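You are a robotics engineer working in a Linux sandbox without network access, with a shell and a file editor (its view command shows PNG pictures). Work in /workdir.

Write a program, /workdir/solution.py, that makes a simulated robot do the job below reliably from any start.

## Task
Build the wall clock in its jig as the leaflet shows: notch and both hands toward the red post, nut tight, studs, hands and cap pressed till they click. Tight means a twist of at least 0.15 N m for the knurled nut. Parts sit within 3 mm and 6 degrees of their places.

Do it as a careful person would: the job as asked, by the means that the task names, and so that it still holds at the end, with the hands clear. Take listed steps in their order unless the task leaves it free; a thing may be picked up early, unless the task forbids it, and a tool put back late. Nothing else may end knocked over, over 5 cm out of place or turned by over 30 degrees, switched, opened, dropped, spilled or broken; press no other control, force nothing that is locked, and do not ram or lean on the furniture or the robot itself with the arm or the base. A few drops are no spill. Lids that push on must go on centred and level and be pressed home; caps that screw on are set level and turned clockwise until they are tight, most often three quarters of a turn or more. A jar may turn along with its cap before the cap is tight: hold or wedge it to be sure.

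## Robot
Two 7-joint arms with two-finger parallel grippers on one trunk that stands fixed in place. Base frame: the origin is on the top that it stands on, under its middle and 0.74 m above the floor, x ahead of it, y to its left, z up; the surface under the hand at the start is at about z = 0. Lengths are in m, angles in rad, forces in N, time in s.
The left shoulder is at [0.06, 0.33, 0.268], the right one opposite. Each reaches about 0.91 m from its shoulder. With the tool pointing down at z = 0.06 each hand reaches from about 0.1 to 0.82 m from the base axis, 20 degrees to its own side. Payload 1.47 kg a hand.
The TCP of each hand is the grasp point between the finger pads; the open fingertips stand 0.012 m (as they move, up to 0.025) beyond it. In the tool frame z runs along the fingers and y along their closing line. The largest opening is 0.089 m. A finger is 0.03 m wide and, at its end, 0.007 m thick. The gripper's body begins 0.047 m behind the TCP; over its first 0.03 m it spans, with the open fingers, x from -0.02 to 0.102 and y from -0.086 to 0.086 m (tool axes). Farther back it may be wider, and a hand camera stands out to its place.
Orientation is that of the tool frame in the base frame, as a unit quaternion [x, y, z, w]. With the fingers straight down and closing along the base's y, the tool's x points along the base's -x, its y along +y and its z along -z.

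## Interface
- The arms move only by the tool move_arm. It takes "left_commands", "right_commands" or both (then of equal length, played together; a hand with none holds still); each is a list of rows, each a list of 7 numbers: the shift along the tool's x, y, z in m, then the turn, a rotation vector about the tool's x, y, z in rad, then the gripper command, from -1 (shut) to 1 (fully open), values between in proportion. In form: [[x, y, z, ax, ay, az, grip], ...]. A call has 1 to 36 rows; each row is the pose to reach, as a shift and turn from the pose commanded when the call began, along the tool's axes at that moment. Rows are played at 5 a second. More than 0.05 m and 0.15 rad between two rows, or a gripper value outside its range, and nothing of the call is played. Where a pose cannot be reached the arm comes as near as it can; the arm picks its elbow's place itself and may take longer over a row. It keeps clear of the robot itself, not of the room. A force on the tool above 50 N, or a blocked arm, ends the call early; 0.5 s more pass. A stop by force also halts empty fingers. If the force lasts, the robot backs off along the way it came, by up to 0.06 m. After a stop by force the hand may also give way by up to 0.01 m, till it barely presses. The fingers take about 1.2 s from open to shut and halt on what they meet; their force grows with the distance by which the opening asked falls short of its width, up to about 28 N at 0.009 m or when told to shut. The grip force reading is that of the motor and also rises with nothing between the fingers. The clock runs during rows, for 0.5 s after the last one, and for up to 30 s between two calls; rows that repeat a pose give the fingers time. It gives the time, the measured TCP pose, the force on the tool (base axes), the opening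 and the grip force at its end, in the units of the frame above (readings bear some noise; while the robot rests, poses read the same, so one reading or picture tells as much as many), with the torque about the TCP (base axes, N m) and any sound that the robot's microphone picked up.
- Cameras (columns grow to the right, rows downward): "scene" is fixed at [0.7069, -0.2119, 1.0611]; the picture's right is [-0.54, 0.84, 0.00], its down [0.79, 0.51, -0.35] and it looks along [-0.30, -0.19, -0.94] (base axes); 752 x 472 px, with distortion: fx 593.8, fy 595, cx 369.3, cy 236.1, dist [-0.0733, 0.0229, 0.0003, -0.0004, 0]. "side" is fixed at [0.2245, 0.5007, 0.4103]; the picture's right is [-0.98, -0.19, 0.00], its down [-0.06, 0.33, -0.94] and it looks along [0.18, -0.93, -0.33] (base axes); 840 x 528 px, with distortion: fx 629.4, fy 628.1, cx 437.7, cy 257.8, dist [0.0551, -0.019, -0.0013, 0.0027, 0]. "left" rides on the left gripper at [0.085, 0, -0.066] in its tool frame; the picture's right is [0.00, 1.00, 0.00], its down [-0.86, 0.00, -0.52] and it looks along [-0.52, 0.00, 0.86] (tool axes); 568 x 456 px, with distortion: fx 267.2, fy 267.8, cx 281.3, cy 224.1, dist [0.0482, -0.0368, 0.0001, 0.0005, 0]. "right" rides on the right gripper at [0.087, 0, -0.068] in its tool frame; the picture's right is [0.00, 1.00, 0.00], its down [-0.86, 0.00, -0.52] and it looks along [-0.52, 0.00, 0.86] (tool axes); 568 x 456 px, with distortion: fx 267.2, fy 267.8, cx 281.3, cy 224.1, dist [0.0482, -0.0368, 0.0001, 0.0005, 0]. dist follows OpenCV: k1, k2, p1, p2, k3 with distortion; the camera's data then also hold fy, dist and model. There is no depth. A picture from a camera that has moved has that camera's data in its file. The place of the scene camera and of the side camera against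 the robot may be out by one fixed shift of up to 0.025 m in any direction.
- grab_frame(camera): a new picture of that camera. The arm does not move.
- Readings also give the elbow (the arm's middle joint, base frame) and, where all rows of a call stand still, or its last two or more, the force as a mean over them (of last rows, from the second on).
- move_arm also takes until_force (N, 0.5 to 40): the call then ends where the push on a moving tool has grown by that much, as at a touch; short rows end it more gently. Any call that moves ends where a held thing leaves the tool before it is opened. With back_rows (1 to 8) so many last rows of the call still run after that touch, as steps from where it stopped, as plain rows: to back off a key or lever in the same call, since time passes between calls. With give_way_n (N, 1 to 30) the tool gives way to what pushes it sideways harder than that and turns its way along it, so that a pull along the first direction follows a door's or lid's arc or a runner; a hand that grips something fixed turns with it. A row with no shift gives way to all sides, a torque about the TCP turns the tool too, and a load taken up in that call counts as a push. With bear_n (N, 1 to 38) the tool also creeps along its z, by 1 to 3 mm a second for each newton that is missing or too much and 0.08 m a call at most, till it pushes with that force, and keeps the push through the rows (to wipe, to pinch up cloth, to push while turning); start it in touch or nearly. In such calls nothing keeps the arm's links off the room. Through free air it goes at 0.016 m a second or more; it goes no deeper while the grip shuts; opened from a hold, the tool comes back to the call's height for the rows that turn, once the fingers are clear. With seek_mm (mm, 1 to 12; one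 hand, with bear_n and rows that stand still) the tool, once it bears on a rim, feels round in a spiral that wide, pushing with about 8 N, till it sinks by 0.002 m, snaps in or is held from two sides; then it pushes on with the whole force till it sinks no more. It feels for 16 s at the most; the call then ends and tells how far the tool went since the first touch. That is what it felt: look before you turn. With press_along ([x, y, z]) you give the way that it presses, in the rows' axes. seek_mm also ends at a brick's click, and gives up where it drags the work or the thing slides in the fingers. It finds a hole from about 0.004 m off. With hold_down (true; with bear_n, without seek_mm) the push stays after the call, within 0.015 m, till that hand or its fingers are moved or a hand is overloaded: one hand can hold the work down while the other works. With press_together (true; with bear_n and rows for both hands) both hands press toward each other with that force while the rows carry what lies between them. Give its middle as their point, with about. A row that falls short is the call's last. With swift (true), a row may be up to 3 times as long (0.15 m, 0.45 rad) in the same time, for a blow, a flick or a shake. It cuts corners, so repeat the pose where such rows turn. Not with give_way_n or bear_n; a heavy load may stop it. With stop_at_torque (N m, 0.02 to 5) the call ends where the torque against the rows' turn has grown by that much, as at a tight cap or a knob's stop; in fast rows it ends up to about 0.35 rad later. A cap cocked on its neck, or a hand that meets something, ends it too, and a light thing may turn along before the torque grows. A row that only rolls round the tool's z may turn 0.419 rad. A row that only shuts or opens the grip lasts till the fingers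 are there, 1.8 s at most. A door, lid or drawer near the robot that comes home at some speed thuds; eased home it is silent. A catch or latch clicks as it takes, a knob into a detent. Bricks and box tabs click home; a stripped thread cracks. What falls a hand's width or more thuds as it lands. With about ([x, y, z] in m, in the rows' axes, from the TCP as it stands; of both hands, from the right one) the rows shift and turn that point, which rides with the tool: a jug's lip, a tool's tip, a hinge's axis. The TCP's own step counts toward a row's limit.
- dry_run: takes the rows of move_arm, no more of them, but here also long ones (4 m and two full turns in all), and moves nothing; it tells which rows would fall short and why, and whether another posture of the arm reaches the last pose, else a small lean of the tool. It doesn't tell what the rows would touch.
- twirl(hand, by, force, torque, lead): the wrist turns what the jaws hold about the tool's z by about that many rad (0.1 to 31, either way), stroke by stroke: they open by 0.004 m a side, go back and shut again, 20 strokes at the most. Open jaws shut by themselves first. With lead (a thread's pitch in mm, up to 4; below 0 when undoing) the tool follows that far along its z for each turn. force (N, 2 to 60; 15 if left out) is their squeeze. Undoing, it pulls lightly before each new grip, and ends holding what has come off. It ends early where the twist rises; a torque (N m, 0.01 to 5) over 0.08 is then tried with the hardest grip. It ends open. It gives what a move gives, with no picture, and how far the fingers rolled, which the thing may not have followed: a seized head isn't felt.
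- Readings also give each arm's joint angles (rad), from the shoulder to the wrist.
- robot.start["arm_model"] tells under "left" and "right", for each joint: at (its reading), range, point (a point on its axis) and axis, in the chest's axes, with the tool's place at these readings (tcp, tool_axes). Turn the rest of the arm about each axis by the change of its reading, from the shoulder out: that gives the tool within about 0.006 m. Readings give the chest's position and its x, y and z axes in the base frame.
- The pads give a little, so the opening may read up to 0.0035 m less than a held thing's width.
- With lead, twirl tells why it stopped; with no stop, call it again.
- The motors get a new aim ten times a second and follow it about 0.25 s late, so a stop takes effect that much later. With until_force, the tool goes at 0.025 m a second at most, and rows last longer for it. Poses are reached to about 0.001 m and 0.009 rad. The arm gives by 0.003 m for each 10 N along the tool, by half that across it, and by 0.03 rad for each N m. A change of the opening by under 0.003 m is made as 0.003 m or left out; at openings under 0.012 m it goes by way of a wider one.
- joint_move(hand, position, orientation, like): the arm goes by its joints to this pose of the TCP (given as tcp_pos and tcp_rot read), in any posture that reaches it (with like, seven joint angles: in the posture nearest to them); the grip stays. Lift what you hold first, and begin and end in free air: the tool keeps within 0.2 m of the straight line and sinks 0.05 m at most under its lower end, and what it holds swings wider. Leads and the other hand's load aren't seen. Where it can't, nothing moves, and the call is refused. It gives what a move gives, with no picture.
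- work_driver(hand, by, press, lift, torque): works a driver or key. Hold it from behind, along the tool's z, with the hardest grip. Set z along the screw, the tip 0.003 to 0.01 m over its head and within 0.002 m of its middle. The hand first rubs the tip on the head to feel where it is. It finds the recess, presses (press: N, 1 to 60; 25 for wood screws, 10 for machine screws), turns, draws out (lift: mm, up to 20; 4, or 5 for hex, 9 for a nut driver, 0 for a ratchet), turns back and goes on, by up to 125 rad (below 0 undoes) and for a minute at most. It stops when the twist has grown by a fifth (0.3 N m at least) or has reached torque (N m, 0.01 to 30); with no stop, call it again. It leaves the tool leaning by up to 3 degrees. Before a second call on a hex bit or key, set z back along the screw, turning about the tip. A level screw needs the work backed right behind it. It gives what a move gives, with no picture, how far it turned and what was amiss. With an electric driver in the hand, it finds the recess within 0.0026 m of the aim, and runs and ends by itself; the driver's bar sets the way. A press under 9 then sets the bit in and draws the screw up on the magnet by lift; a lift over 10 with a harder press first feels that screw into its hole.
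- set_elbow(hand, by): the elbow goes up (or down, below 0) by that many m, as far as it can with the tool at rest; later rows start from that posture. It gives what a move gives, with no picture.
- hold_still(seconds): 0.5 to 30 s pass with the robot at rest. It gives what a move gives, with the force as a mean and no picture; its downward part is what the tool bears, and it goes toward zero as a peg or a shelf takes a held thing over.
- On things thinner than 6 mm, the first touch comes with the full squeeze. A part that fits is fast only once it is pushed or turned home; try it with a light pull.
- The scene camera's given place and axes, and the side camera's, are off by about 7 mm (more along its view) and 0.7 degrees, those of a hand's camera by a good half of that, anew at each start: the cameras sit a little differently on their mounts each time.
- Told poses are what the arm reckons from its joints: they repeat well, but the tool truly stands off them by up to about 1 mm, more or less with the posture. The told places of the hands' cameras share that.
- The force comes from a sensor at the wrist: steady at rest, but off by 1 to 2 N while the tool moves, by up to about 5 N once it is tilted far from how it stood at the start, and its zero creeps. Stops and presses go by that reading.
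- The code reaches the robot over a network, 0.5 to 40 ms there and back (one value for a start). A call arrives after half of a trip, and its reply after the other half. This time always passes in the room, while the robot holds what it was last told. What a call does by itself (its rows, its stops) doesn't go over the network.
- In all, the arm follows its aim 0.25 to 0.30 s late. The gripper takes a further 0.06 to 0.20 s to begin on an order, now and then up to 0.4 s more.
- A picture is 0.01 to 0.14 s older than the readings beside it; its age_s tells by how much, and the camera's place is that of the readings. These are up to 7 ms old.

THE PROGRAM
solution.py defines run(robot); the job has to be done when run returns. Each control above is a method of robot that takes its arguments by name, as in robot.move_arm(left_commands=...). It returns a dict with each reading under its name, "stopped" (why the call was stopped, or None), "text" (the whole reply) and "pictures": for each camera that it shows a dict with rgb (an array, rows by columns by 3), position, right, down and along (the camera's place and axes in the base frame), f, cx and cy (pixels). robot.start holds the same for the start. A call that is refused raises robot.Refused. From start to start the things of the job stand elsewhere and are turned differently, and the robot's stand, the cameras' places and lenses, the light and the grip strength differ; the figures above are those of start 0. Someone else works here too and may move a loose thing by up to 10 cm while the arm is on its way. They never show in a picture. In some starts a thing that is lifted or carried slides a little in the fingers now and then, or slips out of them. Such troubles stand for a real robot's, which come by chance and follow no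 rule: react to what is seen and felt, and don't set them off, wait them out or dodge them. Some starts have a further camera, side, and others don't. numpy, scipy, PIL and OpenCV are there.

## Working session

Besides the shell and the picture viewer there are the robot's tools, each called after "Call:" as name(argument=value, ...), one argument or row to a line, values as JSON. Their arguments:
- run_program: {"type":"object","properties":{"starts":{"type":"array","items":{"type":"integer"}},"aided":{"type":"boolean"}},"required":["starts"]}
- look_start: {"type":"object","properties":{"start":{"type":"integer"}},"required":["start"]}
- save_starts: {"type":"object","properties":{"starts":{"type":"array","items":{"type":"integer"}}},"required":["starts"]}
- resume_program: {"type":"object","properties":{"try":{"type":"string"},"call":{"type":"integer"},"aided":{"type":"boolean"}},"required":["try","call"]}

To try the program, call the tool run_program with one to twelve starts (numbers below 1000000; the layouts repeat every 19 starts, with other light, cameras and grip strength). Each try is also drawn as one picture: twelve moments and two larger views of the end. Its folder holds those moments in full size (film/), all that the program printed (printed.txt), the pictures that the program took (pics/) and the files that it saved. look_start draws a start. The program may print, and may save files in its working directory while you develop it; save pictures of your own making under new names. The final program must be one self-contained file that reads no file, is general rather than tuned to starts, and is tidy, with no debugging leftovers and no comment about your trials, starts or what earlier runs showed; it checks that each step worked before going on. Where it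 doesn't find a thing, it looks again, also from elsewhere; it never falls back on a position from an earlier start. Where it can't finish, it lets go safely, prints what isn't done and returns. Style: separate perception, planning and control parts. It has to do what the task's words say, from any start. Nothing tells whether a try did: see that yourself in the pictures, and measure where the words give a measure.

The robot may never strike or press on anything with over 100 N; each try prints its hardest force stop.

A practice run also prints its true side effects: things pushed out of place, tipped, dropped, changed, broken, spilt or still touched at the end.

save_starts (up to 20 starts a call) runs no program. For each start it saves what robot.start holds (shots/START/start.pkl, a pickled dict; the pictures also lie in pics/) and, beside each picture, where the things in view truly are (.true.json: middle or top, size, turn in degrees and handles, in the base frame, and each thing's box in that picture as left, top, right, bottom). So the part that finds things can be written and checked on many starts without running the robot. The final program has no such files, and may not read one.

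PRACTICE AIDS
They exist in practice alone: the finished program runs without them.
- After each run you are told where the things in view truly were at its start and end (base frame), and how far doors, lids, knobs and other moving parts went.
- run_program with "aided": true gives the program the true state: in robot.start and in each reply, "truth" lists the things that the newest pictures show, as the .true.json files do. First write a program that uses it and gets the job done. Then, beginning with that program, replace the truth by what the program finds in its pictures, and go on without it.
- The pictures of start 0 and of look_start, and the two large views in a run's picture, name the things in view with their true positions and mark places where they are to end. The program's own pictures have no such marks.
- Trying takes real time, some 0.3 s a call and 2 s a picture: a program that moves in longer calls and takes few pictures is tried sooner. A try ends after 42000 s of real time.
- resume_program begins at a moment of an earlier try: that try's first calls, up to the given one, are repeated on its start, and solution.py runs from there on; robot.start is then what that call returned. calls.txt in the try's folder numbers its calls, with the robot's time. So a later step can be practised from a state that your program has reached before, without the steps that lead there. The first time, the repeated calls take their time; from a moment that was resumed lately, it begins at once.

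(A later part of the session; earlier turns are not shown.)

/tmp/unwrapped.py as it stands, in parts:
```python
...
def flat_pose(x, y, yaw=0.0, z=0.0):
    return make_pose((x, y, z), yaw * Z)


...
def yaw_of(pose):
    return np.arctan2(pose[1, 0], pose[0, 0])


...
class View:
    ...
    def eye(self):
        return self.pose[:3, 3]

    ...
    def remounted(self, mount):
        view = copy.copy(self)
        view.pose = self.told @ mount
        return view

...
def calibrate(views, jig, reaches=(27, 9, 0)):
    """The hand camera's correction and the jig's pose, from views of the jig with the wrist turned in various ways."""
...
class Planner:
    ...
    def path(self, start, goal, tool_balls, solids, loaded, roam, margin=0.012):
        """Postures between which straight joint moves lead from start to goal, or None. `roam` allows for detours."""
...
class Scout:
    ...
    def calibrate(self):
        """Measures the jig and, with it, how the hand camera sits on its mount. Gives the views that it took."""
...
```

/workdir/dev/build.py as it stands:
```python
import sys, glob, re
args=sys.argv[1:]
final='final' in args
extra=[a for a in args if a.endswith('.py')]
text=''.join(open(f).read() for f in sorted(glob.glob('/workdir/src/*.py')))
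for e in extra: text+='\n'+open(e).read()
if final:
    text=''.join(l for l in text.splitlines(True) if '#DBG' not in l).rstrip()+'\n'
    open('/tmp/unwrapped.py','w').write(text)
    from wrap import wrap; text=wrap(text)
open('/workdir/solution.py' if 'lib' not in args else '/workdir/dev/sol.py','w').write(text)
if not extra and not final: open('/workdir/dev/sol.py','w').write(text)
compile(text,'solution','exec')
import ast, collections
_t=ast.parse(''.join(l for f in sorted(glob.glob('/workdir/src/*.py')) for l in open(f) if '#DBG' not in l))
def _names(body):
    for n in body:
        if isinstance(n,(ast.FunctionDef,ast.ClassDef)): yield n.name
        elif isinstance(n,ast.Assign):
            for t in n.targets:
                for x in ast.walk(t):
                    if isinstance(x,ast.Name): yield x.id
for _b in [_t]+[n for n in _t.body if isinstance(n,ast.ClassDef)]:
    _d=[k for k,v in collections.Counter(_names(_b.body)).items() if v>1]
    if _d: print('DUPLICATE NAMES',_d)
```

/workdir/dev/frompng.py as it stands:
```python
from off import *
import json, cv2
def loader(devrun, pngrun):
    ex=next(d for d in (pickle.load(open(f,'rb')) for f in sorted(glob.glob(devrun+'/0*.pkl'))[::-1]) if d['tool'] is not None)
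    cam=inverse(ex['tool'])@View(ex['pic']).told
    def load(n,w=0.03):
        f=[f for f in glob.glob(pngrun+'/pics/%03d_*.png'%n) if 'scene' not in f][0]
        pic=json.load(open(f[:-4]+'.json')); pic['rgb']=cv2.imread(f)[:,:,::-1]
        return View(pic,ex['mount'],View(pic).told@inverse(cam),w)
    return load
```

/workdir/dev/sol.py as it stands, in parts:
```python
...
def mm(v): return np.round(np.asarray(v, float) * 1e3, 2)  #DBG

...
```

```bash
cd /workdir; cat src/22_silhouettes.py; ls runs/087_start336 runs/087_start336/pics | tr '\n' ' '; ls -d runs/*start317 runs/*start298 runs/*start279
```

```text
# ----------------------------------------------------------------------------------------------------------------------
# Fitting the silhouettes of the small loose parts
# ----------------------------------------------------------------------------------------------------------------------

MISMATCH_LIMIT = 0.2


def yellowness(image):
    """Near 1 on brass, about 0.35 on wood and near 0 on grey, whatever the shade."""
    return 1 - (image[..., 2] + 3) / (image[..., 1] * 0.6 + image[..., 0] * 0.4 + 6)


class Patch:
    """The pixels round a loose part in one view, with the share of each that looks like the part."""

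    def __init__(self, view, body, centre, solids):
        self.view = view
        self.scale = scale = view.scale(centre) / (unit(centre - view.eye) @ view.pose[:3, 2]) ** 0.5
        reach = (body.reach + 0.006) * scale
        middle = np.round(view.project(centre))
        steps = np.arange(-int(reach), int(reach) + 1)
        pixels = middle + np.stack(np.meshgrid(steps, steps), -1).reshape(-1, 2)
        pixels = pixels[np.linalg.norm(pixels - middle, axis=1) < reach]
        front = view.eye + view.rays(pixels) * (np.linalg.norm(centre - view.eye) - body.reach)
        self.pixels = pixels[view.sees(front, solids, 0.001, 0.001)]
        self.usable = len(self.pixels) > 0.5 * len(pixels)
        if not self.usable:
            return
        colours = sample(cv2.GaussianBlur(view.image, (0, 0), 0.5), self.pixels)
        distance = np.linalg.norm(self.pixels - middle, axis=1) / scale
        around, within = distance > body.reach + 0.002, distance < 0.8 * body.reach
        if around.sum() < 20 or within.sum() < 12:
            self.usable = False
            return
        self.in_sight = within.sum() / np.pi / (0.8 * body.reach * scale) ** 2  # the share of the part's middle
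        value = yellowness(colours)
        ground = np.percentile(value[around], 70)
        self.yellowness = np.percentile(value[within], 75)
        self.share = np.clip((value - ground) / max(self.yellowness - ground, 0.1) * 1.3 - 0.15, 0, 1)
        glint = colours[:, 1] > 1.12 * np.percentile(colours[around, 1], 90)
        self.weights = np.where(glint & (self.share < 0.6), 0.05, 1.0)

    def depth_in(self, body, pose):
        """How far each pixel lies inside the body's silhouette; below 0 outside."""
        depth = np.full(len(self.pixels), -np.inf)
        for piece in body.pieces:
            hull = cv2.convexHull(self.view.project(place(pose, body.rings(piece))).astype("f"))[:, 0].astype(float)
            inward = unit((np.roll(hull, -1, 0) - hull)[:, ::-1] * (-1, 1) + 1e-9)
            depth = np.maximum(depth, (self.pixels @ inward.T - (hull * inward).sum(1)).min(1))
        return depth

    def errors(self, body, pose, softness):
        return (0.5 + 0.5 * np.tanh(self.depth_in(body, pose) / softness) - self.share) * self.weights

    def mismatch(self, body, pose):
        """The pixels in and next to the silhouette that contradict it, as a share of its area."""
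        depth = self.depth_in(body, pose)
        wrong = np.maximum(np.abs(self.errors(body, pose, 1.0)) - 0.25, 0) / 0.75
        area = (depth > 0).sum()
        return float(wrong[depth > -5].sum() / area) if area > 0.25 * (body.reach * self.scale) ** 2 else 1.0


def fit_body(patches, body, guess, spreads=(0.004, 0.004, 0.004, 0.4, 0.4), steps=(2.5, 1.5, 1.0, 1.0, 1.0)):
    """The pose near the guess at which a body's silhouette fits the patches, and the mismatch that is left.

    `spreads` tells how far it may shift along the base's axes and tilt about its own."""
    spreads, values = np.array(spreads, float), np.zeros(5)
    nudges = np.array([1e-4, 1e-4, 1e-4, 0.01, 0.01]) / spreads

    def pose_for(trial):
        change = trial * spreads
        return shifted(guess @ turned(np.eye(4), body.middle, (*change[3:], 0)), change[:3])

    for softness in steps:
        def errors(trial):
            return np.concatenate([patch.errors(body, pose_for(trial), softness) for patch in patches]) / 0.6

        error = errors(values)
        slope = np.stack([(errors(values + nudge * axis) - error) / nudge for nudge, axis in zip(nudges, np.eye(5))], 1)
        values -= 1.3 * np.linalg.solve(slope.T @ slope + 1.3 * np.eye(5), slope.T @ error + values)
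    pose = pose_for(values)
    return pose, float(np.mean([patch.mismatch(body, pose) for patch in patches]))


def axis_pose(body, middle, axis):
    """The pose that puts a body's middle at a point and its z along an axis."""
    axis = unit(axis)
    across = unit(np.cross(Z, axis)) if abs(axis[2]) < 0.9999 else Y
    return make_pose(middle, np.array([np.cross(across, axis), across, axis]).T) @ make_pose(-body.middle)


def rest_poses(body, centre, level, propped=False):
    """The ways for a body to rest on a level, each with the freedom left to it. A stud may be propped on its pin."""
    turns = np.arange(12) * np.pi / 6
    standing, lying = (0.004, 0.004, 0.0007, 0.01, 0.01), (0.004, 0.004, 0.0007, 0.4, 0.01)
    if propped:
        ways = [(heading(turn) + 0.81 * Z, lying) for turn in turns]
    elif body is STUD_BODY:
        ways = [(-Z, standing)] + [(heading(turn) - 0.035 * Z, lying) for turn in turns]
    else:
        ways = [(Z, standing)]
    for axis, freedom in ways:
        pose = axis_pose(body, centre, axis)
        yield shifted(pose, (level - body.underside(pose)) * Z), freedom


def fit_cap(views, guess, solids):
    """The cap's pose near the guess, and the mismatch. Only what faces up is fitted; the rest lies in shade."""
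    outline = Outline(0.0012)
    if abs(guess[2, 2]) > 0.7:
        outline.circle((0, 0), CAP.radius - 0.00045, CAP.height - 0.0005)
        guess, spreads = axis_pose(CAP_BODY, place(guess, CAP_BODY.middle), Z), (0.004, 0.004, 0.0007, 1e-6, 1e-6, 1e-6)
    else:
        outline.column((0, 0), CAP.radius - 0.0002, 0.001, CAP.height - 0.001)
        arch = [(CAP.radius - 0.0002) * heading(angle) for angle in np.pi + np.linspace(-1.0, 1.0, 6)]
        for start, end in zip(arch, arch[1:]):
            outline.line(start + 0.0004 * Z, end + 0.0004 * Z)
            outline.line(end + (CAP.height - 0.0004) * Z, start + (CAP.height - 0.0004) * Z)
        guess = axis_pose(CAP_BODY, place(guess, CAP_BODY.middle), guess[:3, 2])
        spreads = (0.0002, 0.004, 0.004, 0.2, 1e-6, 1e-6)
    pose, support = fit_outline(views, outline, guess, solids, spreads, 9, lambda view: 2 * view.image[..., 2], (3, 2, 1.5))
    return pose, 0.48 * (1 - support)


def hole_sign(views, pose):
    """Above 0 as far as the views show the cap's hole at the foot of this pose, below 0 if at its top."""
    signs = [0.0]
    for view, (end, way) in itertools.product(views, ((0.0, -1), (CAP.height, 1))):
        face = pose @ make_pose(end * Z)
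        if way * unit(view.eye - face[:3, 3]) @ pose[:3, 2] > 0.35:
            spot, around = (sample(view.image[..., 1], view.project(place(face, points)))
                            for points in ([(0, 0, 0), *ring(0.0006, 0), *ring(0.0012, 0)], ring(0.0032, 0)))
            signs.append(-way * (0.85 - spot.min() / (np.percentile(around, 25) + 1)))
    _LOG['signs'] = signs  #DBG
    return sum(signs)


def locate_cap(views, centre, level, solids):
    """The cap may stand on either end or lie on its side. A poor fit that has drifted is begun anew where it ended."""
    for _ in range(3):
        pose, mismatch = fit_cap(views, flat_pose(*centre[:2], 0, level), solids)
        _LOG['standing'] = mismatch  #DBG
        if mismatch > 0.06 and len(views) > 1:
            middle = place(pose, CAP_BODY.middle) * (1, 1, 0) + (level + CAP.radius) * Z
            fits = [fit_cap(views, axis_pose(CAP_BODY, middle, heading(turn)), solids) for turn in np.arange(10) * np.pi / 10]
            _LOG['lying'] = min(fit[1] for fit in fits)  #DBG
            pose, mismatch = min([(pose, mismatch)] + [(pose, mismatch + 0.012) for pose, mismatch in fits], key=lambda fit: fit[1])
        start, centre = centre, place(pose, CAP_BODY.middle)
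        if mismatch < 0.06 or np.linalg.norm((centre - start)[:2]) < 0.003:
            break
    return axis_pose(CAP_BODY, centre, pose[:3, 2] * (-1 if hole_sign(views, pose) < 0 else 1)), mismatch


def locate_body(views, body, centre, level, solids, before=None):
    """The pose of a loose part near a point on a level, and the mismatch. `before` is its last known pose."""
    if body is CAP_BODY:
        return locate_cap(views, centre, level, solids)
    pose, _ = next(rest_poses(body, centre, level))
    for attempt in range(3):
        patches = [Patch(view, body, place(pose, body.middle), solids) for view in views]
        patches = [patch for patch in patches if patch.usable]
        if not patches:
            return pose, 1.0
        if attempt < 2:
            pose, _ = fit_body(patches, body, pose, (0.004, 0.004, 0.003 if len(patches) > 1 else 1e-4, 0.01, 0.01), (4, 3, 2))
    _LOG['patches'] = patches  #DBG
    centre = place(pose, body.middle)

    def best(guesses):
        rough = sorted(((*fit_body(patches, body, *guess, (3.0, 2.0)), guess[1]) for guess in guesses), key=lambda fit: fit[1])
        return min((fit_body(patches, body, pose, freedom) for pose, _, freedom in rough[:3]), key=lambda fit: fit[1])

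    pose, mismatch = best(rest_poses(body, centre, level))
    if body is STUD_BODY and len(patches) > 1:
        propped = best(rest_poses(body, centre, level, propped=True))
        _LOG['propped'] = (mismatch, propped[1])  #DBG
        if propped[1] < 0.82 * mismatch:
            pose, mismatch = propped
    if (mismatch > 0.06 or body is NUT_BODY) and len(patches) > 1:
        slants = (1.2, 0.0) if body is NUT_BODY else (-0.5, 0.5)
        leaning = [axis_pose(body, centre, heading(turn) + slant * Z) for turn in np.arange(8) * np.pi / 4 for slant in slants]
        leaning = [shifted(pose, (level - body.underside(pose)) * Z) for pose in leaning]
        leaning += [] if before is None else [before]
        askew = best((pose, (0.004, 0.004, 0.004, 0.4, 0.4)) for pose in leaning)
        _LOG['askew'] = askew  #DBG
        if askew[1] < 0.6 * mismatch - 0.005:
            return askew
    return pose, mismatch


def relocate_item(views, item, solids):
    """The pose of a loose part in new views if it still lies about where it did, and the mismatch; None if unseen."""
    patches = [Patch(view, item.body, item.centre, solids) for view in views]
    patches = [patch for patch in patches if patch.usable and patch.in_sight > 0.35]
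    if not patches:
        return None
    if item.body is CAP_BODY:
        pose, mismatch = fit_cap([patch.view for patch in patches], item.pose, solids)
        axis = pose[:3, 2] * np.sign(pose[:3, 2] @ item.axis)
        return axis_pose(CAP_BODY, place(pose, CAP_BODY.middle), axis), mismatch
    lying = item.body is STUD_BODY and abs(item.axis[2]) < 0.9
    return fit_body(patches, item.body, item.pose, (0.001, 0.001, 0.0005, 0.1 if lying else 0.01, 0.01))


runs/087_start336: calls.txt film film.png pics printed.txt solution.py  runs/087_start336/pics: 000_left.json 000_left.png 000_right.json 000_right.png 000_scene.json 000_scene.png 000_side.json 000_side.png 007_left.json 007_left.png 011_left.json 011_left.png 015_left.json 015_left.png 018_left.json 018_left.png 022_left.json 022_left.png 026_left.json 026_left.png 031_left.json 031_left.png 036_left.json 036_left.png 044_left.json 044_left.png 051_left.json 051_left.png 055_left.json 055_left.png 060_left.json 060_left.png 065_left.json 065_left.png 069_left.json 069_left.png 073_left.json 073_left.png 077_left.json 077_left.png 084_left.json 084_left.png 088_left.json 088_left.png 1000_left.json 1000_left.png 1004_left.json 1004_left.png 1008_left.json 1008_left.png 1013_left.json 1013_left.png 1019_left.json 1019_left.png 1022_left.json 1022_left.png 1025_left.json 1025_left.png 1028_left.json 1028_left.png 1030_left.json 1030_left.png 1033_left.json 1033_left.png 1036_left.json 1036_left.png 1039_left.json 1039_left.png 1042_left.json 1042_left.png 1044_left.json 1044_left.png 1046_left.json 1046_left.png 1051_left.json 1051_left.png 1055_left.json 1055_left.png 1059_left.json 1059_left.png 105_left.json 105_left.png 1063_left.json 1063_left.png 1067_left.json 1067_left.png 1071_left.json 1071_left.png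 1075_left.json 1075_left.png 1079_left.json 1079_left.png 1083_left.json 1083_left.png 1088_left.json 1088_left.png 1090_left.json 1090_left.png 1093_left.json 1093_left.png 1097_left.json 1097_left.png 109_left.json 109_left.png 1100_left.json 1100_left.png 1104_left.json 1104_left.png 1108_left.json 1108_left.png 1112_left.json 1112_left.png 1116_left.json 1116_left.png 1120_left.json 1120_left.png 1124_left.json 1124_left.png 1130_left.json 1130_left.png 1133_left.json 1133_left.png 1138_left.json 1138_left.png 1143_left.json 1143_left.png 1146_left.json 1146_left.png 1150_left.json 1150_left.png 1153_left.json 1153_left.png 1158_left.json 1158_left.png 115_left.json 115_left.png 1161_left.json 1161_left.png 1162_scene.json 1162_scene.png 1175_left.json 1175_left.png 1178_left.json 1178_left.png 1179_scene.json 1179_scene.png 1199_left.json 1199_left.png 119_left.json 119_left.png 1202_left.json 1202_left.png 1203_scene.json 1203_scene.png 1220_left.json 1220_left.png 1228_left.json 1228_left.png 1231_left.json 1231_left.png 1234_left.json 1234_left.png 1238_left.json 1238_left.png 1242_left.json 1242_left.png 1244_left.json 1244_left.png 1248_left.json 1248_left.png 1251_left.json 1251_left.png 1254_left.json 1254_left.png 1258_left.json 1258_left.png 1261_left.json 1261_left.png 1264_left.json 1264_left.png 1268_left.json 1268_left.png 1271_left.json 1271_left.png 1274_left.json 1274_left.png 1276_left.json 1276_left.png 1280_left.json 1280_left.png 1283_left.json 1283_left.png 1286_left.json 1286_left.png 1294_left.json 1294_left.png 1301_left.json 1301_left.png 1305_left.json 1305_left.png 1307_left.json 1307_left.png 1310_left.json 1310_left.png 1314_left.json 1314_left.png 1317_left.json 1317_left.png 1320_left.json 1320_left.png 1324_left.json 1324_left.png 1328_left.json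 1328_left.png 1332_left.json 1332_left.png 1336_left.json 1336_left.png 1341_left.json 1341_left.png 1346_left.json 1346_left.png 1348_left.json 1348_left.png 1351_left.json 1351_left.png 1355_left.json 1355_left.png 1358_left.json 1358_left.png 1362_left.json 1362_left.png 1366_left.json 1366_left.png 1370_left.json 1370_left.png 1374_left.json 1374_left.png 1378_left.json 1378_left.png 1381_left.json 1381_left.png 1387_left.json 1387_left.png 1391_left.json 1391_left.png 1394_left.json 1394_left.png 1400_left.json 1400_left.png 1403_left.json 1403_left.png 1408_left.json 1408_left.png 140_left.json 140_left.png 1411_left.json 1411_left.png 1413_left.json 1413_left.png 1421_left.json 1421_left.png 1425_left.json 1425_left.png 1433_left.json 1433_left.png 1437_left.json 1437_left.png 143_left.json 143_left.png 1441_left.json 1441_left.png 1444_left.json 1444_left.png 1448_left.json 1448_left.png 1451_left.json 1451_left.png 1454_left.json 1454_left.png 1460_left.json 1460_left.png 1465_left.json 1465_left.png 1468_left.json 1468_left.png 1470_left.json 1470_left.png 1475_left.json 1475_left.png 1478_left.json 1478_left.png 1481_left.json 1481_left.png 1484_left.json 1484_left.png 1486_left.json 1486_left.png 1489_left.json 1489_left.png 1494_left.json 1494_left.png 1498_left.json 1498_left.png 149_left.json 149_left.png 1502_left.json 1502_left.png 1506_left.json 1506_left.png 1509_left.json 1509_left.png 1513_left.json 1513_left.png 1517_left.json 1517_left.png 1521_left.json 1521_left.png 1525_left.json 1525_left.png 152_left.json 152_left.png 1530_left.json 1530_left.png 1532_left.json 1532_left.png 1535_left.json 1535_left.png 1539_left.json 1539_left.png 1542_left.json 1542_left.png 1546_left.json 1546_left.png 1550_left.json 1550_left.png 1554_left.json 1554_left.png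 1558_left.json 1558_left.png 1563_left.json 1563_left.png 1566_left.json 1566_left.png 1572_left.json 1572_left.png 1575_left.json 1575_left.png 1579_left.json 1579_left.png 1585_left.json 1585_left.png 1588_left.json 1588_left.png 1591_left.json 1591_left.png 1594_left.json 1594_left.png 1596_left.json 1596_left.png 1604_left.json 1604_left.png 1608_left.json 1608_left.png 1616_left.json 1616_left.png 1620_left.json 1620_left.png 1624_left.json 1624_left.png 1627_left.json 1627_left.png 1631_left.json 1631_left.png 1634_left.json 1634_left.png 1637_left.json 1637_left.png 1644_left.json 1644_left.png 1649_left.json 1649_left.png 1652_left.json 1652_left.png 1654_left.json 1654_left.png 1659_left.json 1659_left.png 1662_left.json 1662_left.png 1665_left.json 1665_left.png 1668_left.json 1668_left.png 1670_left.json 1670_left.png 1672_left.json 1672_left.png 1677_left.json 1677_left.png 1681_left.json 1681_left.png 1685_left.json 1685_left.png 1689_left.json 1689_left.png 1692_left.json 1692_left.png 1696_left.json 1696_left.png 1700_left.json 1700_left.png 1704_left.json 1704_left.png 1708_left.json 1708_left.png 1713_left.json 1713_left.png 1715_left.json 1715_left.png 1718_left.json 1718_left.png 1722_left.json 1722_left.png 1726_left.json 1726_left.png 1730_left.json 1730_left.png 1734_left.json 1734_left.png 1738_left.json 1738_left.png 1742_left.json 1742_left.png 1746_left.json 1746_left.png 1749_left.json 1749_left.png 1755_left.json 1755_left.png 1759_left.json 1759_left.png 1762_left.json 1762_left.png 1768_left.json 1768_left.png 1771_left.json 1771_left.png 1775_left.json 1775_left.png 1778_left.json 1778_left.png 1780_left.json 1780_left.png 1788_left.json 1788_left.png 178_left.json 178_left.png 1792_left.json 1792_left.png 1800_left.json 1800_left.png 1804_left.json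 1804_left.png 1808_left.json 1808_left.png 1812_left.json 1812_left.png 1816_left.json 1816_left.png 181_left.json 181_left.png 1822_left.json 1822_left.png 1827_left.json 1827_left.png 1830_left.json 1830_left.png 1832_left.json 1832_left.png 1836_left.json 1836_left.png 1839_left.json 1839_left.png 1842_left.json 1842_left.png 1845_left.json 1845_left.png 1847_left.json 1847_left.png 1849_left.json 1849_left.png 1854_left.json 1854_left.png 1858_left.json 1858_left.png 1862_left.json 1862_left.png 1866_left.json 1866_left.png 1869_left.json 1869_left.png 1873_left.json 1873_left.png 1877_left.json 1877_left.png 187_left.json 187_left.png 1881_left.json 1881_left.png 1885_left.json 1885_left.png 1890_left.json 1890_left.png 1892_left.json 1892_left.png 1895_left.json 1895_left.png 1899_left.json 1899_left.png 1902_left.json 1902_left.png 1906_left.json 1906_left.png 190_left.json 190_left.png 1911_left.json 1911_left.png 1915_left.json 1915_left.png 1919_left.json 1919_left.png 1923_left.json 1923_left.png 1926_left.json 1926_left.png 1932_left.json 1932_left.png 1936_left.json 1936_left.png 1939_left.json 1939_left.png 1945_left.json 1945_left.png 1948_left.json 1948_left.png 1953_left.json 1953_left.png 1956_left.json 1956_left.png 1958_left.json 1958_left.png 1966_left.json 1966_left.png 1970_left.json 1970_left.png 1978_left.json 1978_left.png 1982_left.json 1982_left.png 1986_left.json 1986_left.png 1990_left.json 1990_left.png 1994_left.json 1994_left.png 1999_left.json 1999_left.png 2004_left.json 2004_left.png 2007_left.json 2007_left.png 2009_left.json 2009_left.png 2013_left.json 2013_left.png 2017_left.json 2017_left.png 2020_left.json 2020_left.png 2023_left.json 2023_left.png 2025_left.json 2025_left.png 213_left.json 213_left.png 217_left.json 217_left.png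 224_left.json 224_left.png 227_left.json 227_left.png 251_left.json 251_left.png 255_left.json 255_left.png 261_left.json 261_left.png 264_left.json 264_left.png 273_left.json 273_left.png 277_left.json 277_left.png 279_left.json 279_left.png 282_left.json 282_left.png 286_left.json 286_left.png 289_left.json 289_left.png 292_left.json 292_left.png 296_left.json 296_left.png 298_left.json 298_left.png 303_left.json 303_left.png 306_left.json 306_left.png 309_left.json 309_left.png 312_left.json 312_left.png 315_left.json 315_left.png 320_left.json 320_left.png 323_left.json 323_left.png 325_left.json 325_left.png 328_left.json 328_left.png 332_left.json 332_left.png 336_left.json 336_left.png 339_left.json 339_left.png 344_left.json 344_left.png 347_left.json 347_left.png 352_left.json 352_left.png 354_left.json 354_left.png 357_left.json 357_left.png 362_left.json 362_left.png 366_left.json 366_left.png 370_left.json 370_left.png 373_left.json 373_left.png 378_left.json 378_left.png 382_left.json 382_left.png 386_left.json 386_left.png 390_left.json 390_left.png 395_left.json 395_left.png 401_left.json 401_left.png 405_left.json 405_left.png 407_left.json 407_left.png 412_left.json 412_left.png 416_left.json 416_left.png 419_left.json 419_left.png 424_left.json 424_left.png 428_left.json 428_left.png 432_left.json 432_left.png 437_left.json 437_left.png 441_left.json 441_left.png 446_left.json 446_left.png 450_left.json 450_left.png 455_left.json 455_left.png 459_left.json 459_left.png 461_left.json 461_left.png 464_left.json 464_left.png 470_left.json 470_left.png 474_left.json 474_left.png 478_left.json 478_left.png 483_left.json 483_left.png 489_left.json 489_left.png 494_left.json 494_left.png 498_left.json 498_left.png 503_left.json 503_left.png 507_left.json 507_left.png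 509_left.json 509_left.png 512_left.json 512_left.png 515_left.json 515_left.png 519_left.json 519_left.png 522_left.json 522_left.png 524_left.json 524_left.png 529_left.json 529_left.png 532_left.json 532_left.png 537_left.json 537_left.png 540_left.json 540_left.png 541_scene.json 541_scene.png 562_left.json 562_left.png 565_left.json 565_left.png 571_left.json 571_left.png 574_left.json 574_left.png 575_scene.json 575_scene.png 587_left.json 587_left.png 597_left.json 597_left.png 601_left.json 601_left.png 605_left.json 605_left.png 607_left.json 607_left.png 610_left.json 610_left.png 613_left.json 613_left.png 616_left.json 616_left.png 620_left.json 620_left.png 624_left.json 624_left.png 626_left.json 626_left.png 629_left.json 629_left.png 632_left.json 632_left.png 635_left.json 635_left.png 638_left.json 638_left.png 643_left.json 643_left.png 646_left.json 646_left.png 649_left.json 649_left.png 652_left.json 652_left.png 655_left.json 655_left.png 658_left.json 658_left.png 660_left.json 660_left.png 663_left.json 663_left.png 666_left.json 666_left.png 669_left.json 669_left.png 672_left.json 672_left.png 677_left.json 677_left.png 682_left.json 682_left.png 684_left.json 684_left.png 687_left.json 687_left.png 691_left.json 691_left.png 694_left.json 694_left.png 697_left.json 697_left.png 701_left.json 701_left.png 705_left.json 705_left.png 709_left.json 709_left.png 713_left.json 713_left.png 718_left.json 718_left.png 721_left.json 721_left.png 723_left.json 723_left.png 727_left.json 727_left.png 731_left.json 731_left.png 734_left.json 734_left.png 738_left.json 738_left.png 742_left.json 742_left.png 746_left.json 746_left.png 751_left.json 751_left.png 755_left.json 755_left.png 758_left.json 758_left.png 764_left.json 764_left.png 767_left.json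 767_left.png 771_left.json 771_left.png 777_left.json 777_left.png 780_left.json 780_left.png 783_left.json 783_left.png 787_left.json 787_left.png 789_left.json 789_left.png 797_left.json 797_left.png 801_left.json 801_left.png 809_left.json 809_left.png 813_left.json 813_left.png 817_left.json 817_left.png 821_left.json 821_left.png 825_left.json 825_left.png 830_left.json 830_left.png 836_left.json 836_left.png 839_left.json 839_left.png 842_left.json 842_left.png 845_left.json 845_left.png 847_left.json 847_left.png 850_left.json 850_left.png 853_left.json 853_left.png 856_left.json 856_left.png 859_left.json 859_left.png 861_left.json 861_left.png 863_left.json 863_left.png 869_left.json 869_left.png 873_left.json 873_left.png 877_left.json 877_left.png 881_left.json 881_left.png 884_left.json 884_left.png 888_left.json 888_left.png 892_left.json 892_left.png 896_left.json 896_left.png 900_left.json 900_left.png 905_left.json 905_left.png 907_left.json 907_left.png 910_left.json 910_left.png 914_left.json 914_left.png 918_left.json 918_left.png 922_left.json 922_left.png 926_left.json 926_left.png 930_left.json 930_left.png 934_left.json 934_left.png 938_left.json 938_left.png 941_left.json 941_left.png 947_left.json 947_left.png 950_left.json 950_left.png 954_left.json 954_left.png 960_left.json 960_left.png 964_left.json 964_left.png 967_left.json 967_left.png 970_left.json 970_left.png 972_left.json 972_left.png 980_left.json 980_left.png 984_left.json 984_left.png 992_left.json 992_left.png 996_left.json 996_left.png runs/067_start279
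runs/073_start298
runs/082_start298
runs/083_start317
```

```bash
cd /workdir; cat dev/sheet.py; cat dev/off.py; sed -n 229,233p runs/087_start336/calls.txt | cut -c1-250; cat runs/087_start336/pics/251_left.json; ls runs/083_start317 | head -20; grep -n "calib\|found" runs/083_start317/log.txt | head -20
```

```text
import glob,os,sys,numpy as np
from PIL import Image, ImageDraw
run,lo,n=sys.argv[1],int(sys.argv[2]),int(sys.argv[3])
L=[l.split() for l in open(f'runs/{run}/calls.txt')]
g=[int(l[0]) for l in L if l[3]=='grab_frame']
ps=[p for p in sorted(glob.glob(f'runs/{run}/pics/*.png'),key=lambda p:int(os.path.basename(p).split('_')[0])) if not os.path.basename(p).startswith('000_')]
calls=[c for c in g if c>=lo][:n]
S=Image.new('RGB',(4*400,(n+3)//4*321))
for i,c in enumerate(calls):
    im=Image.open(ps[g.index(c)]).convert('RGB').resize((400,321)); ImageDraw.Draw(im).text((4,4),f'{c} {os.path.basename(ps[g.index(c)])}',fill=(255,255,0)); S.paste(im,(i%4*400,i//4*321))
S.save('view/sheet.png')
from dv import *
def tp(t,dy=0,z=0): return flat_pose(t['centre'][0],t['centre'][1],np.radians(t['yaw']+dy),z)
class Fake:
    def __init__(s,k): s.start=pickle.load(open(f'/workdir/shots/{k}/start.pkl','rb'))
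def world(k):
    T=tr.truth(k); b=Bench(tjig(k)); r=Fake(k)
    if k==16:
        vs=[View(p,tool=Arm(r,c).pose if c in('left','right') else None) for c,p in r.start['pictures'].items()]
        b.jig=b.shaft=max((search([v],JIG_MARKS,(-.1,-.85),(.9,.85),np.radians([-45,-135]))[0] for v in vs),key=lambda x:x[0])[1]
    arm=min((Arm(r,s) for s in ('left','right')),key=lambda a:np.linalg.norm(a.kinematics.shoulder-b.jig[:3,3]))
    b.board=tp(T['parts board'][0],90) if 'parts board' in T else b.jig@flat_pose(0,-.25)
    b.leaflet=tp(T['leaflet'][0],90)@flat_pose(-.0935,0) if 'leaflet' in T else b.jig@flat_pose(.2,0)
    b.face=tp(T['poured clock face'][0],90,.0465); b.stand=b.face[:2,3]
    b.waiting={p:b.board@flat_pose(*p.slot,RIDGE_TOP) for p in BOARD_PARTS}
    sh=arm.kinematics.shoulder*(1,-1,1); b.other_arm=[Column(sh,.1,0,.37)]
    for n,B in (('hour stud',STUD_BODY),('knurled nut',NUT_BODY),('white cap',CAP_BODY)):
        for t in T.get(n,[]):
            c=np.array(t['centre']); tl=np.radians(t['tilt']); y=np.radians(t['yaw'])
            if B is NUT_BODY and tl>.3:
                so=[jig_solids(b.jig)[0],board_solids(b.board)[0]]; q=c*(1,1,0)+.005*Z; g=[distance_to(so,q+1e-4*a)-distance_to(so,q) for a in (X,Y)]; y=np.arctan2(g[1],g[0])
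            ax=heading(y)*np.sin(tl)+Z*np.cos(tl)
            b.loose.append(Item(B,axis_pose(B,c+(.003*ax if B is STUD_BODY else 0),ax)))
    return Rig(arm,b)
229 343.1 s move_arm
230 344.2 s hold_still
231 344.2 s grab_frame
232 345.4 s move_arm
233 346.9 s move_arm
{"position": [0.4139, 0.1871, 0.1502], "right": [-1.0, -0.0033, 0.0018], "down": [-0.0014, 0.7775, 0.6289], "along": [-0.0035, 0.6289, -0.7775], "f": 267.2, "cx": 281.3, "cy": 224.1, "fy": 267.8, "dist": [0.0482, -0.0368, 0.0001, 0.0005, 0], "model": "radial", "age_s": 0.087}0006_calibrate.pkl
0009_calibrate.pkl
0012_calibrate.pkl
0015_calibrate.pkl
0018_calibrate.pkl
0021_survey.pkl
0025_survey.pkl
0029_survey.pkl
0036_survey.pkl
0041_survey.pkl
0045_survey.pkl
0049_survey.pkl
0052_survey.pkl
0056_measure_face.pkl
0059_measure_face.pkl
0063_confirm.pkl
0067_confirm.pkl
0073_approach.pkl
0076_approach.pkl
0096_confirm.pkl
16:[18 26 26] calib [ 3.73 -1.37  2.6 ] [-0.4816 -0.2923 -0.0581] [356.63 250.71   0.  ] -45.079332954804315 0.852632014041969
52:[52 81 73] calib [ 3.66 -1.29  2.59] [-0.4502 -0.2716 -0.0927] [356.72 250.73   0.  ] -45.039372484498905 0.8790737106183346
56:[52 81 84] found nut [399.14 212.2   17.96] [-0.0254  0.0188  0.9995] 0.0850606017631191
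57:[52 81 96] found stud [294.14 401.95   6.03] [-0.9915  0.126  -0.0311] 0.09810934796113664
58:[52 81 98] found stud [ 108.19 -121.17    6.39] [ 0.9426 -0.332  -0.0353] 0.05431517110427195
59:[52 81 108] found cap [413.52 255.22  15.71] [0. 0. 1.] 0.0258064516129032
60:[52 81 108] found stud [262.39 306.14   5.99] [ 0.5875  0.8088 -0.0268] 0.10440674475297683
61:[52 81 108] found stud [374.24 124.82   6.56] [ 0.0022 -0.0238 -0.9997] 0.11706796198884083
151:[137 230 247] found stud [400.98 373.43   6.66] [-0.6233 -0.7814 -0.031 ] 0.1816063784566755
265:[243 377 390] RAISED the arm found no way to the stud
308:[284 432 445] RAISED the arm found no way to the stud
319:[293 445 458] RAISED the arm found no way to the stud
330:[302 458 471] RAISED the arm found no way to the stud
340:[310 469 484] RAISED the arm found no way to the stud
351:[319 482 498] RAISED the arm found no way to the stud
541:[496 711 770] found nut [614.84 307.3    3.06] [-0.0106  0.0007  0.9999] 0.05274964284271738
```

```bash
cd /workdir; cat src/32_bench.py; sed -n 1,140p src/20_perception.py
```

```text
def viewpoint(target, distance, azimuth, elevation):
    """The tool pose from which the hand camera sees a target, well clear of the fingers in the picture."""
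    tool = hand_down(np.zeros(3), azimuth, np.pi / 2 - elevation - CAMERA_SLANT + 0.21)
    eye = target + distance * (heading(azimuth) * np.cos(elevation) + Z * np.sin(elevation))
    return shifted(tool, eye - place(tool, CAMERA_PLACE))


def other_sides(view, target):
    """Azimuths from which a target looks clearly different than it does in a view."""
    away = view.eye - target
    return np.arctan2(away[1], away[0]) + np.array([1.0, -1.0, 1.5, -1.5, 2.1, -2.1])


def gripper_solids(tools, opening):
    """The spheres of the gripper, at these poses, that come near the bench top."""
    balls = gripper_balls(opening)
    return [Ball(centre, radius) for tool in tools for centre, radius in zip(place(tool, balls[:, :3]), balls[:, 3])
            if centre[2] - radius < 0.04]


def leaflet_solid(leaflet, spare=0.0):
    length = LEAFLET_TOP * np.hypot(1, LEAFLET_SLOPE)
    return Box.spanning(leaflet @ make_pose(turn=np.arctan(LEAFLET_SLOPE) * Y),
                        (-0.003, -LEAFLET_HALF_WIDTH - 0.005 - spare, 0), (0.2, LEAFLET_HALF_WIDTH + 0.005 + spare, length + 0.01))


class Bench:
    """What is known of the things on the bench. The work area is laid out in the jig's frame."""

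    AREA_LOW, AREA_HIGH = (-0.31, -0.58), (0.31, 0.4)
    OUTSKIRTS = [((0.23, -0.62), (0.48, 0.4)), ((-0.33, -0.9), (0.48, -0.52))]  # where a dropped part may roll to

    def __init__(self, jig):
        self.jig = self.shaft = jig
        self.board = self.leaflet = self.stand = None
        self.face = None  # while it lies on its stand
        self.dial = None  # the face once it is in the jig
        self.stack = []  # the parts that are on the shaft
        self.studs = []  # the holes that have a stud in them
        self.waiting = {}  # poses of the parts that came on the board
        self.loose = []
        self.reserved = []  # space that loose parts have to stay out of
        self.other_arm = []
        self.surprises = []  # where the arm has met something that is not on the map

    @property
    def face_seat(self):
        """The pose of the face's underside with its hole on the shaft and its notch round the red post.

        The shaft gives a little and the post does not, so the face keeps toward the side where the notch has room."""
        middle = (self.shaft[:3, 3] + place(self.jig, -0.001 * X)) / 2
        toward = place(self.jig, (*RED_POST, 0)) - middle
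        return flat_pose(*middle[:2], np.arctan2(toward[1], toward[0]), FACE.seat)

    def seat_face(self):
        """Enters the face as lying in the jig."""
        self.face, self.reserved, self.dial = None, [], shifted(self.face_seat, FACE_THICKNESS * Z)

    def place_board(self, board):
        """Enters the parts board; if it has been entered before, what lies on it has moved along."""
        if self.board is None:
            self.waiting = {part: board @ flat_pose(*part.slot, RIDGE_TOP) for part in BOARD_PARTS}
        else:
            shift = board @ inverse(self.board)
            self.waiting = {part: shift @ pose if self.on_board(pose[:3, 3]) else pose for part, pose in self.waiting.items()}
            for item in self.loose:
                item.pose = shift @ item.pose if self.on_board(item.centre) else item.pose
        self.board = board

    def on_board(self, point):
        below = point * (1, 1, 0) + BOARD_TOP / 2 * Z
        return point[2] > BOARD_TOP - 0.002 and board_solids(self.board)[0].distance(below) < 0

    def hole(self, index, turn=0.0):
        """The pose of a stud in a hole; its x points outward, and then turned by `turn`."""
        return self.dial @ make_pose(STUD_HOLES[index]) @ flat_pose(0, 0, index * np.pi / 2 + turn)

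    @property
    def open_holes(self):
        return [index for index in range(len(STUD_HOLES)) if index not in self.studs]

    def seat(self, part):
        return shifted(self.shaft, part.seat * Z)

    @property
    def fittings(self):
        """The solids of what has been mounted above the face."""
        solids = [solid for part in self.stack if part.seat > FACE.seat for solid in part_solids(part, self.seat(part))]
        top = FACE.seat + FACE_THICKNESS + STUD_BODY.height + 0.001
        return solids + [Column(self.hole(index)[:2, 3], STUD_BODY.width / 2, FACE.seat, top) for index in self.studs]

    def room(self):
        """The bench top, the robot's trunk, and the space round the work area, which is taken to be occupied."""
        return [Box.spanning(np.eye(4), (-2, -2, -1), (2, 2, 0)),
                Box.spanning(make_pose(0.11 * Z, -POLE_LEAN * Y), (-0.024, -0.024, 0), (0.024, 0.024, 1)),
                Column(np.zeros(2), 0.052, 0, 0.085),
                Box.spanning(np.eye(4), (-0.13, -0.032, 0.08), (0.072, 0.032, 0.112)),
                Box.spanning(np.eye(4), (-0.5, -0.15, 0.7), (-0.03, 0.15, 2)),
                Box.spanning(self.jig, (0.46, -2, 0), (1, 2, 2)), Box.spanning(self.jig, (-1, -2, 0), (1, -1.17, 2)),
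                Box.spanning(self.jig, (-0.1, 0.42, 0), (1, 2, 0.06)), Box.spanning(self.jig, (-0.12, 0.58, 0), (1, 2, 0.3))]

    def things(self, but=None):
        """The things of the job, apart from the loose parts."""
        solids = jig_solids(self.jig) + self.fittings
        solids += [solid for part, pose in self.waiting.items() if part is not but for solid in part_solids(part, pose)]
        if self.board is not None and self.board is not but:
            solids += board_solids(self.board)
        if self.leaflet is not None and self.leaflet is not but:
            solids.append(leaflet_solid(self.leaflet))
        if self.stand is not None:
            solids.append(Column(self.stand, STAND_RADIUS, 0, STAND_TOP + 0.006 * (self.face is None)))
        return solids + [face_solid(face) for face in (self.face, self.dial) if face is not None and face is not but]

    def face_hides(self, point, view):
        return hidden([face_solid(self.face if self.dial is None else self.dial)], view.eye, point[None], 0.003)[0]

    def obstacles(self, but=None, spare=0.0):
        """All that the arm has to keep clear of, with this much room to spare at the leaflet."""
        solids = self.room() + self.things(but) + self.other_arm + self.surprises
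        solids += [item.ball for item in self.loose if item is not but]
        if self.leaflet is None:
            solids.append(leaflet_solid(self.jig @ flat_pose(0.12, 0), 0.15))
        elif spare:
            solids.append(leaflet_solid(self.leaflet @ flat_pose(-spare, 0), spare))
        if self.board is None or self.stand is None:
            solids.append(Box.spanning(self.jig, (*self.AREA_LOW, 0), (*self.AREA_HIGH, 0.05)))
        return solids

    def level(self, points, under_face=False):
        """The height of the surface on which a loose part would lie at these points."""
        points = np.asarray(points, float)
        level = np.zeros(points.shape[:-1])
        for solid in jig_solids(self.jig)[:1] + (board_solids(self.board)[:1] if self.board is not None else []):
            inside = solid.distance(points * (1, 1, 0) + solid.pose[2, 3] * Z) < 0
            level = np.where(inside, 2 * solid.half[2], level)
        if self.dial is None or under_face:
            return level
        on_face = np.linalg.norm((points - self.dial[:3, 3])[..., :2], axis=-1) < FACE_RADIUS
        return np.where(on_face, self.dial[2, 3], level)

    def gap_under(self, part, pose):
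        """How far a flat part at this pose is from anything that could bear it."""
        return distance_to(self.room()[:1] + self.things(self.leaflet), place(pose, part.edge_points)).min()

    def resting(self, part, pose):
        """The measured pose of a flat part, made level if it nearly is, and brought down onto what bears it."""
        if pose[2, 2] > np.cos(0.06 if part.blade else 0.12):
            pose = flat_pose(*pose[:2, 3], yaw_of(pose), place(pose, part.middle)[2] - part.height / 2)
        return shifted(pose, -np.clip(self.gap_under(part, pose), -0.003, 0.003) * Z)

    def level_under(self, item):
        """The height of the surface that a loose part rests on; it may be higher than that under its middle."""
        points = item.centre + np.array([(0, 0, 0), *ring(0.004, 0)])
        levels = np.r_[self.level(points), self.level(points, under_face=True)]
        return float(levels[np.argmin(np.abs(levels - item.body.underside(item.pose)))])

    def way_out(self, tool, balls):
        """The level shift that brings the spheres of a tool out from under the face."""
        face, centres = self.face if self.dial is None else self.dial, place(tool, balls[:, :3])
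        if face is None:
            return np.zeros(3)
        outward = (centres - face[:3, 3]) * (1, 1, 0)
        depths = (FACE_RADIUS + balls[:, 3] + 0.003 - np.linalg.norm(outward, axis=1)) * (centres[:, 2] < face[2, 3] - FACE_THICKNESS)
        return unit(outward[np.argmax(depths)]) * max(depths.max(), 0)

    def neighbours(self, item):
        return [other.ball for other in self.loose if other is not item]

    def readiness(self, item):
        """Parts that lie on the face come first, then those that have been tried least and have most room."""
        room = float(distance_to(self.neighbours(item) + self.things(), item.centre))
        return (item.centre[2] > POST_TOP) * 2.5 - item.attempts + room

    def crowding(self, tools, opening):
        """How many loose parts the gripper would run into at these poses."""
        solids = gripper_solids(tools, opening)
        return sum(distance_to(solids, item.centre) < item.body.reach + 0.003 for item in self.loose)

    def reserve(self, passes):
        self.reserved = [ball for tool, opening in passes for ball in gripper_solids([tool], opening)]

    def surface(self, cell, low=AREA_LOW, high=AREA_HIGH, under_face=False):
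        """A grid of points on the surfaces of a part of the work area."""
        steps = [np.arange(start, end, cell) for start, end in zip(low, high)]
        grid = place(self.jig, np.stack(np.meshgrid(*steps, [0.0], indexing="ij"), -1)[:, :, 0])
        grid[..., 2] = self.level(grid, under_face)
        return grid

    def in_the_way(self, item):
        """Whether a loose part lies where the face would hinder its pick, or where the hand has to pass."""
        room = 0.17 if item.body is STUD_BODY else 0.135
        return (np.linalg.norm((item.centre - self.jig[:3, 3])[:2]) < room
                or distance_to(self.reserved, item.centre) < item.body.reach + 0.006)

    def free_spots(self, near, shoulder):
        """Open spots on the bench top, within easy reach, at which to put a loose part down; the nearest first."""
        spots = self.surface(0.02, (-0.24, -0.52), (0.3, 0.36)).reshape(-1, 3)
        solids = self.obstacles()[1:] + [Column(shoulder, 0.068, 0, 1)]
        reach = np.linalg.norm((spots - shoulder)[:, :2], axis=1)
        spots = spots[(distance_to(solids + self.reserved, spots + 0.008 * Z) > 0.042) & (distance_to(solids, spots + 0.17 * Z) > 0.11)
                      & (np.linalg.norm(spots - self.jig[:3, 3], axis=1) > 0.19) & (reach > 0.27) & (reach < 0.72)]
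        return spots[np.argsort(np.linalg.norm(spots - near, axis=1))]


# ======================================================================================================================
# Perception
# ======================================================================================================================

class View:
    """A picture and its camera. `mount` corrects the camera's told place; `tool` is the hand it rides on."""

    def __init__(self, picture, mount=np.eye(4), tool=None, opening=FULL_OPENING):
        self.image = np.asarray(picture["rgb"], np.float32)
        self.size = np.array(self.image.shape[1::-1])
        axes = np.array([picture["right"], picture["down"], picture["along"]], float).T
        self.told = make_pose(picture["position"], Rotation.from_matrix(axes).as_matrix())
        self.pose = self.told @ mount
        self.focal = np.array([picture["f"], picture.get("fy", picture["f"])], float)
        self.centre = np.array([picture["cx"], picture["cy"]], float)
        self.distortion = np.array(picture.get("dist", np.zeros(5)), float)
        self.tool, self.opening = tool, opening

    @property
    def eye(self):
        return self.pose[:3, 3]

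    def moved_to(self, tool):
        """The same hand camera with the tool elsewhere, to tell beforehand what it would see."""
        view = copy.copy(self)
        view.tool, view.pose = tool, tool @ inverse(self.tool) @ self.pose
        return view

    def remounted(self, mount):
        view = copy.copy(self)
        view.pose = self.told @ mount
        return view

    def project(self, points, pose=None):
        """Pixels of points in the base frame; those behind or far beside the camera land outside the picture."""
        pose = self.pose if pose is None else pose
        local = (np.asarray(points, float) - pose[:3, 3]) @ pose[:3, :3]
        depth = np.maximum(local[..., 2], np.hypot(local[..., 0], local[..., 1]) / 1.7 + 1e-9)
        x, y = local[..., 0] / depth, local[..., 1] / depth
        k1, k2, p1, p2, k3 = self.distortion
        square = x * x + y * y
        capped = np.minimum(square, 1.9)
        radial = 1 + capped * (k1 + capped * (k2 + capped * k3))
        return np.stack([x * radial + 2 * p1 * x * y + p2 * (square + 2 * x * x),
                         y * radial + 2 * p2 * x * y + p1 * (square + 2 * y * y)], -1) * self.focal + self.centre

    def rays(self, pixels):
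        pixels = np.asarray(pixels, float)
        flat = cv2.undistortPoints(((pixels - self.centre) / self.focal).reshape(-1, 1, 2), np.eye(3), self.distortion)
        return unit(np.c_[flat.reshape(-1, 2), np.ones(len(flat))] @ self.pose[:3, :3].T).reshape(*pixels.shape[:-1], 3)

    def on_level(self, pixels, height):
        rays = self.rays(pixels)
        return self.eye + rays * ((height - self.eye[2]) / np.minimum(rays[..., 2], -1e-6))[..., None]

    def scale(self, point):
        """Pixels per metre at a point."""
        return self.focal[0] / max((point - self.eye) @ self.pose[:3, 2], 0.02)

    @cached_property
    def cues(self):
        return colour_cues(self)

    def on_grid(self, cue, points, cell):
        """A colour cue at the points of a grid, averaged over cells of this size."""
        blur = 0.3 * cell * self.focal[0] / max(self.eye[2] * 1.2, 0.1)
        return sample(cv2.GaussianBlur(self.cues[cue], (0, 0), blur), self.project(points))

    def open_area(self, margin=0.002):
        """1 where the gripper does not stand in the picture, else 0."""
        area = np.ones(self.image.shape[:2], np.float32)
        if self.tool is not None:
            balls = gripper_balls(self.opening)
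            balls = balls[(balls[:, 2] > -0.08) & (balls[:, 0] < 0.03)]
            centres = place(self.tool, balls[:, :3])
            for centre, pixel, radius in zip(centres, self.project(centres), balls[:, 3]):
                cv2.circle(area, tuple(np.round(pixel).astype(int).tolist()),
                           int(1.1 * (radius + margin) * self.scale(centre)), 0, -1)
        return area

    def sees(self, points, solids, margin=0.002, growth=-0.0003):
        """Which points lie in the picture, with neither the gripper nor a solid in front."""
        points = np.asarray(points, float)
        return (sample(self.open_area(margin), self.project(points)) > 0.99) & ~hidden(solids, self.eye, points, growth)


def sample(image, pixels):
    """Interpolated values of an image at pixels of any shape; 0 outside."""
    flat = np.asarray(pixels, np.float32).reshape(-1, 2)
    padding = ((0, -len(flat) % 512), (0, 0))
    padded = np.pad(flat, padding).reshape(-1, 512, 2) if len(flat) else np.zeros((1, 1, 2), "f")
    values = cv2.remap(image, padded, None, cv2.INTER_LINEAR, borderMode=cv2.BORDER_CONSTANT)
    return values.reshape(-1, *image.shape[2:])[:len(flat)].reshape(*np.shape(pixels)[:-1], *image.shape[2:])


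# ----------------------------------------------------------------------------------------------------------------------
# Fitting the edges of a known shape to pictures
# ----------------------------------------------------------------------------------------------------------------------

class Outline:
    """The edges of a shape, in the shape's own frame."""

    def __init__(self, spacing):
        self.spacing = spacing
        self.fixed, self.columns = [], []

    def line(self, start, end):
        start, end = np.array(start, float), np.array(end, float)
        count = max(2, int(np.linalg.norm(end - start) / self.spacing))
        shares = (np.arange(count)[:, None] + 0.5) / count
        self.fixed.append((start + shares * (end - start), np.tile(unit(end - start), (count, 1))))
        return self

    def polygon(self, corners, z):
        for start, end in zip(corners, [*corners[1:], corners[0]]):
            self.line((*start, z), (*end, z))
        return self

    def rectangle(self, low, high, z):
        return self.polygon([(low[0], low[1]), (high[0], low[1]), (high[0], high[1]), (low[0], high[1])], z)

    def circle(self, centre, radius, z, start=0.0, end=2 * np.pi):
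        count = max(int(radius * (end - start) / self.spacing), int(2.6 * (end - start)), 2)
        angles = start + (np.arange(count) + 0.5) / count * (end - start)
        cos, sin = np.cos(angles), np.sin(angles)
        self.fixed.append((np.c_[centre[0] + radius * cos, centre[1] + radius * sin, 0 * cos + z], np.c_[-sin, cos, 0 * cos]))
        return self

    def column(self, centre, radius, low, high):
        """The two sides of an upright cylinder, which depend on where it is seen from."""
        self.columns.append((np.array([*centre, 0.0]), radius, low, high))
        return self

    def seen_from(self, eye):
        """Points on the edges and their directions; every edge runs counter-clockwise round what it bounds."""
        parts = list(self.fixed)
        for centre, radius, low, high in self.columns:
            away = (eye - centre)[:2]
            if np.linalg.norm(away) > 2 * radius:
                count = max(3, int(2 * (high - low) / self.spacing))
```

```bash
cd /workdir; python3 dev/build.py lib >/dev/null; cat > dev/t107.py <<'EOF'
from frompng import *
import os
run='087_start336'
load=loader('/workdir/runs/083_start317','/workdir/runs/'+run)
L=[l.split() for l in open(f'/workdir/runs/{run}/calls.txt')]
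g=[int(l[0]) for l in L if l[3]=='grab_frame']
ps=[p for p in sorted(glob.glob(f'/workdir/runs/{run}/pics/*.png'),key=lambda p:int(os.path.basename(p).split('_')[0])) if not os.path.basename(p).startswith('000_')]
num={c:int(os.path.basename(p).split('_')[0]) for c,p in zip(g,ps) if 'scene' not in p}
def V(c,w=0.03): return load(num[c],w)
if __name__=='__main__':
    vs=[V(c).remounted(np.eye(4)) for c in g[1:5]]
    mount,jig,sup=calibrate(vs,flat_pose(.3567,.2507,np.radians(-45)))
    print(mm(mount[:3,3]),mm(jig[:3,3]),np.degrees(yaw_of(jig)),sup)
    pickle.dump((mount,jig),open('/workdir/dev/t107.pk','wb'))
    print([c for c in g if 230<c<500])
EOF
cd dev; python3 t107.py
```

```text
[0.82 2.44 0.99] [356.69 251.24   0.  ] -45.05804638072066 0.9063743522814853
[231, 239, 243, 245, 248, 251, 254, 257, 261, 263, 267, 270, 273, 276, 279, 283, 286, 288, 291, 295, 299, 302, 306, 309, 314, 316, 319, 323, 327, 331, 334, 338, 342, 346, 350, 355, 360, 364, 366, 371, 375, 378, 382, 386, 390, 395, 399, 403, 407, 412, 416, 418, 421, 426, 430, 434, 439, 445, 449, 453, 458, 462, 464, 467, 470, 473, 476, 478, 483, 486, 491, 494, 495]
```

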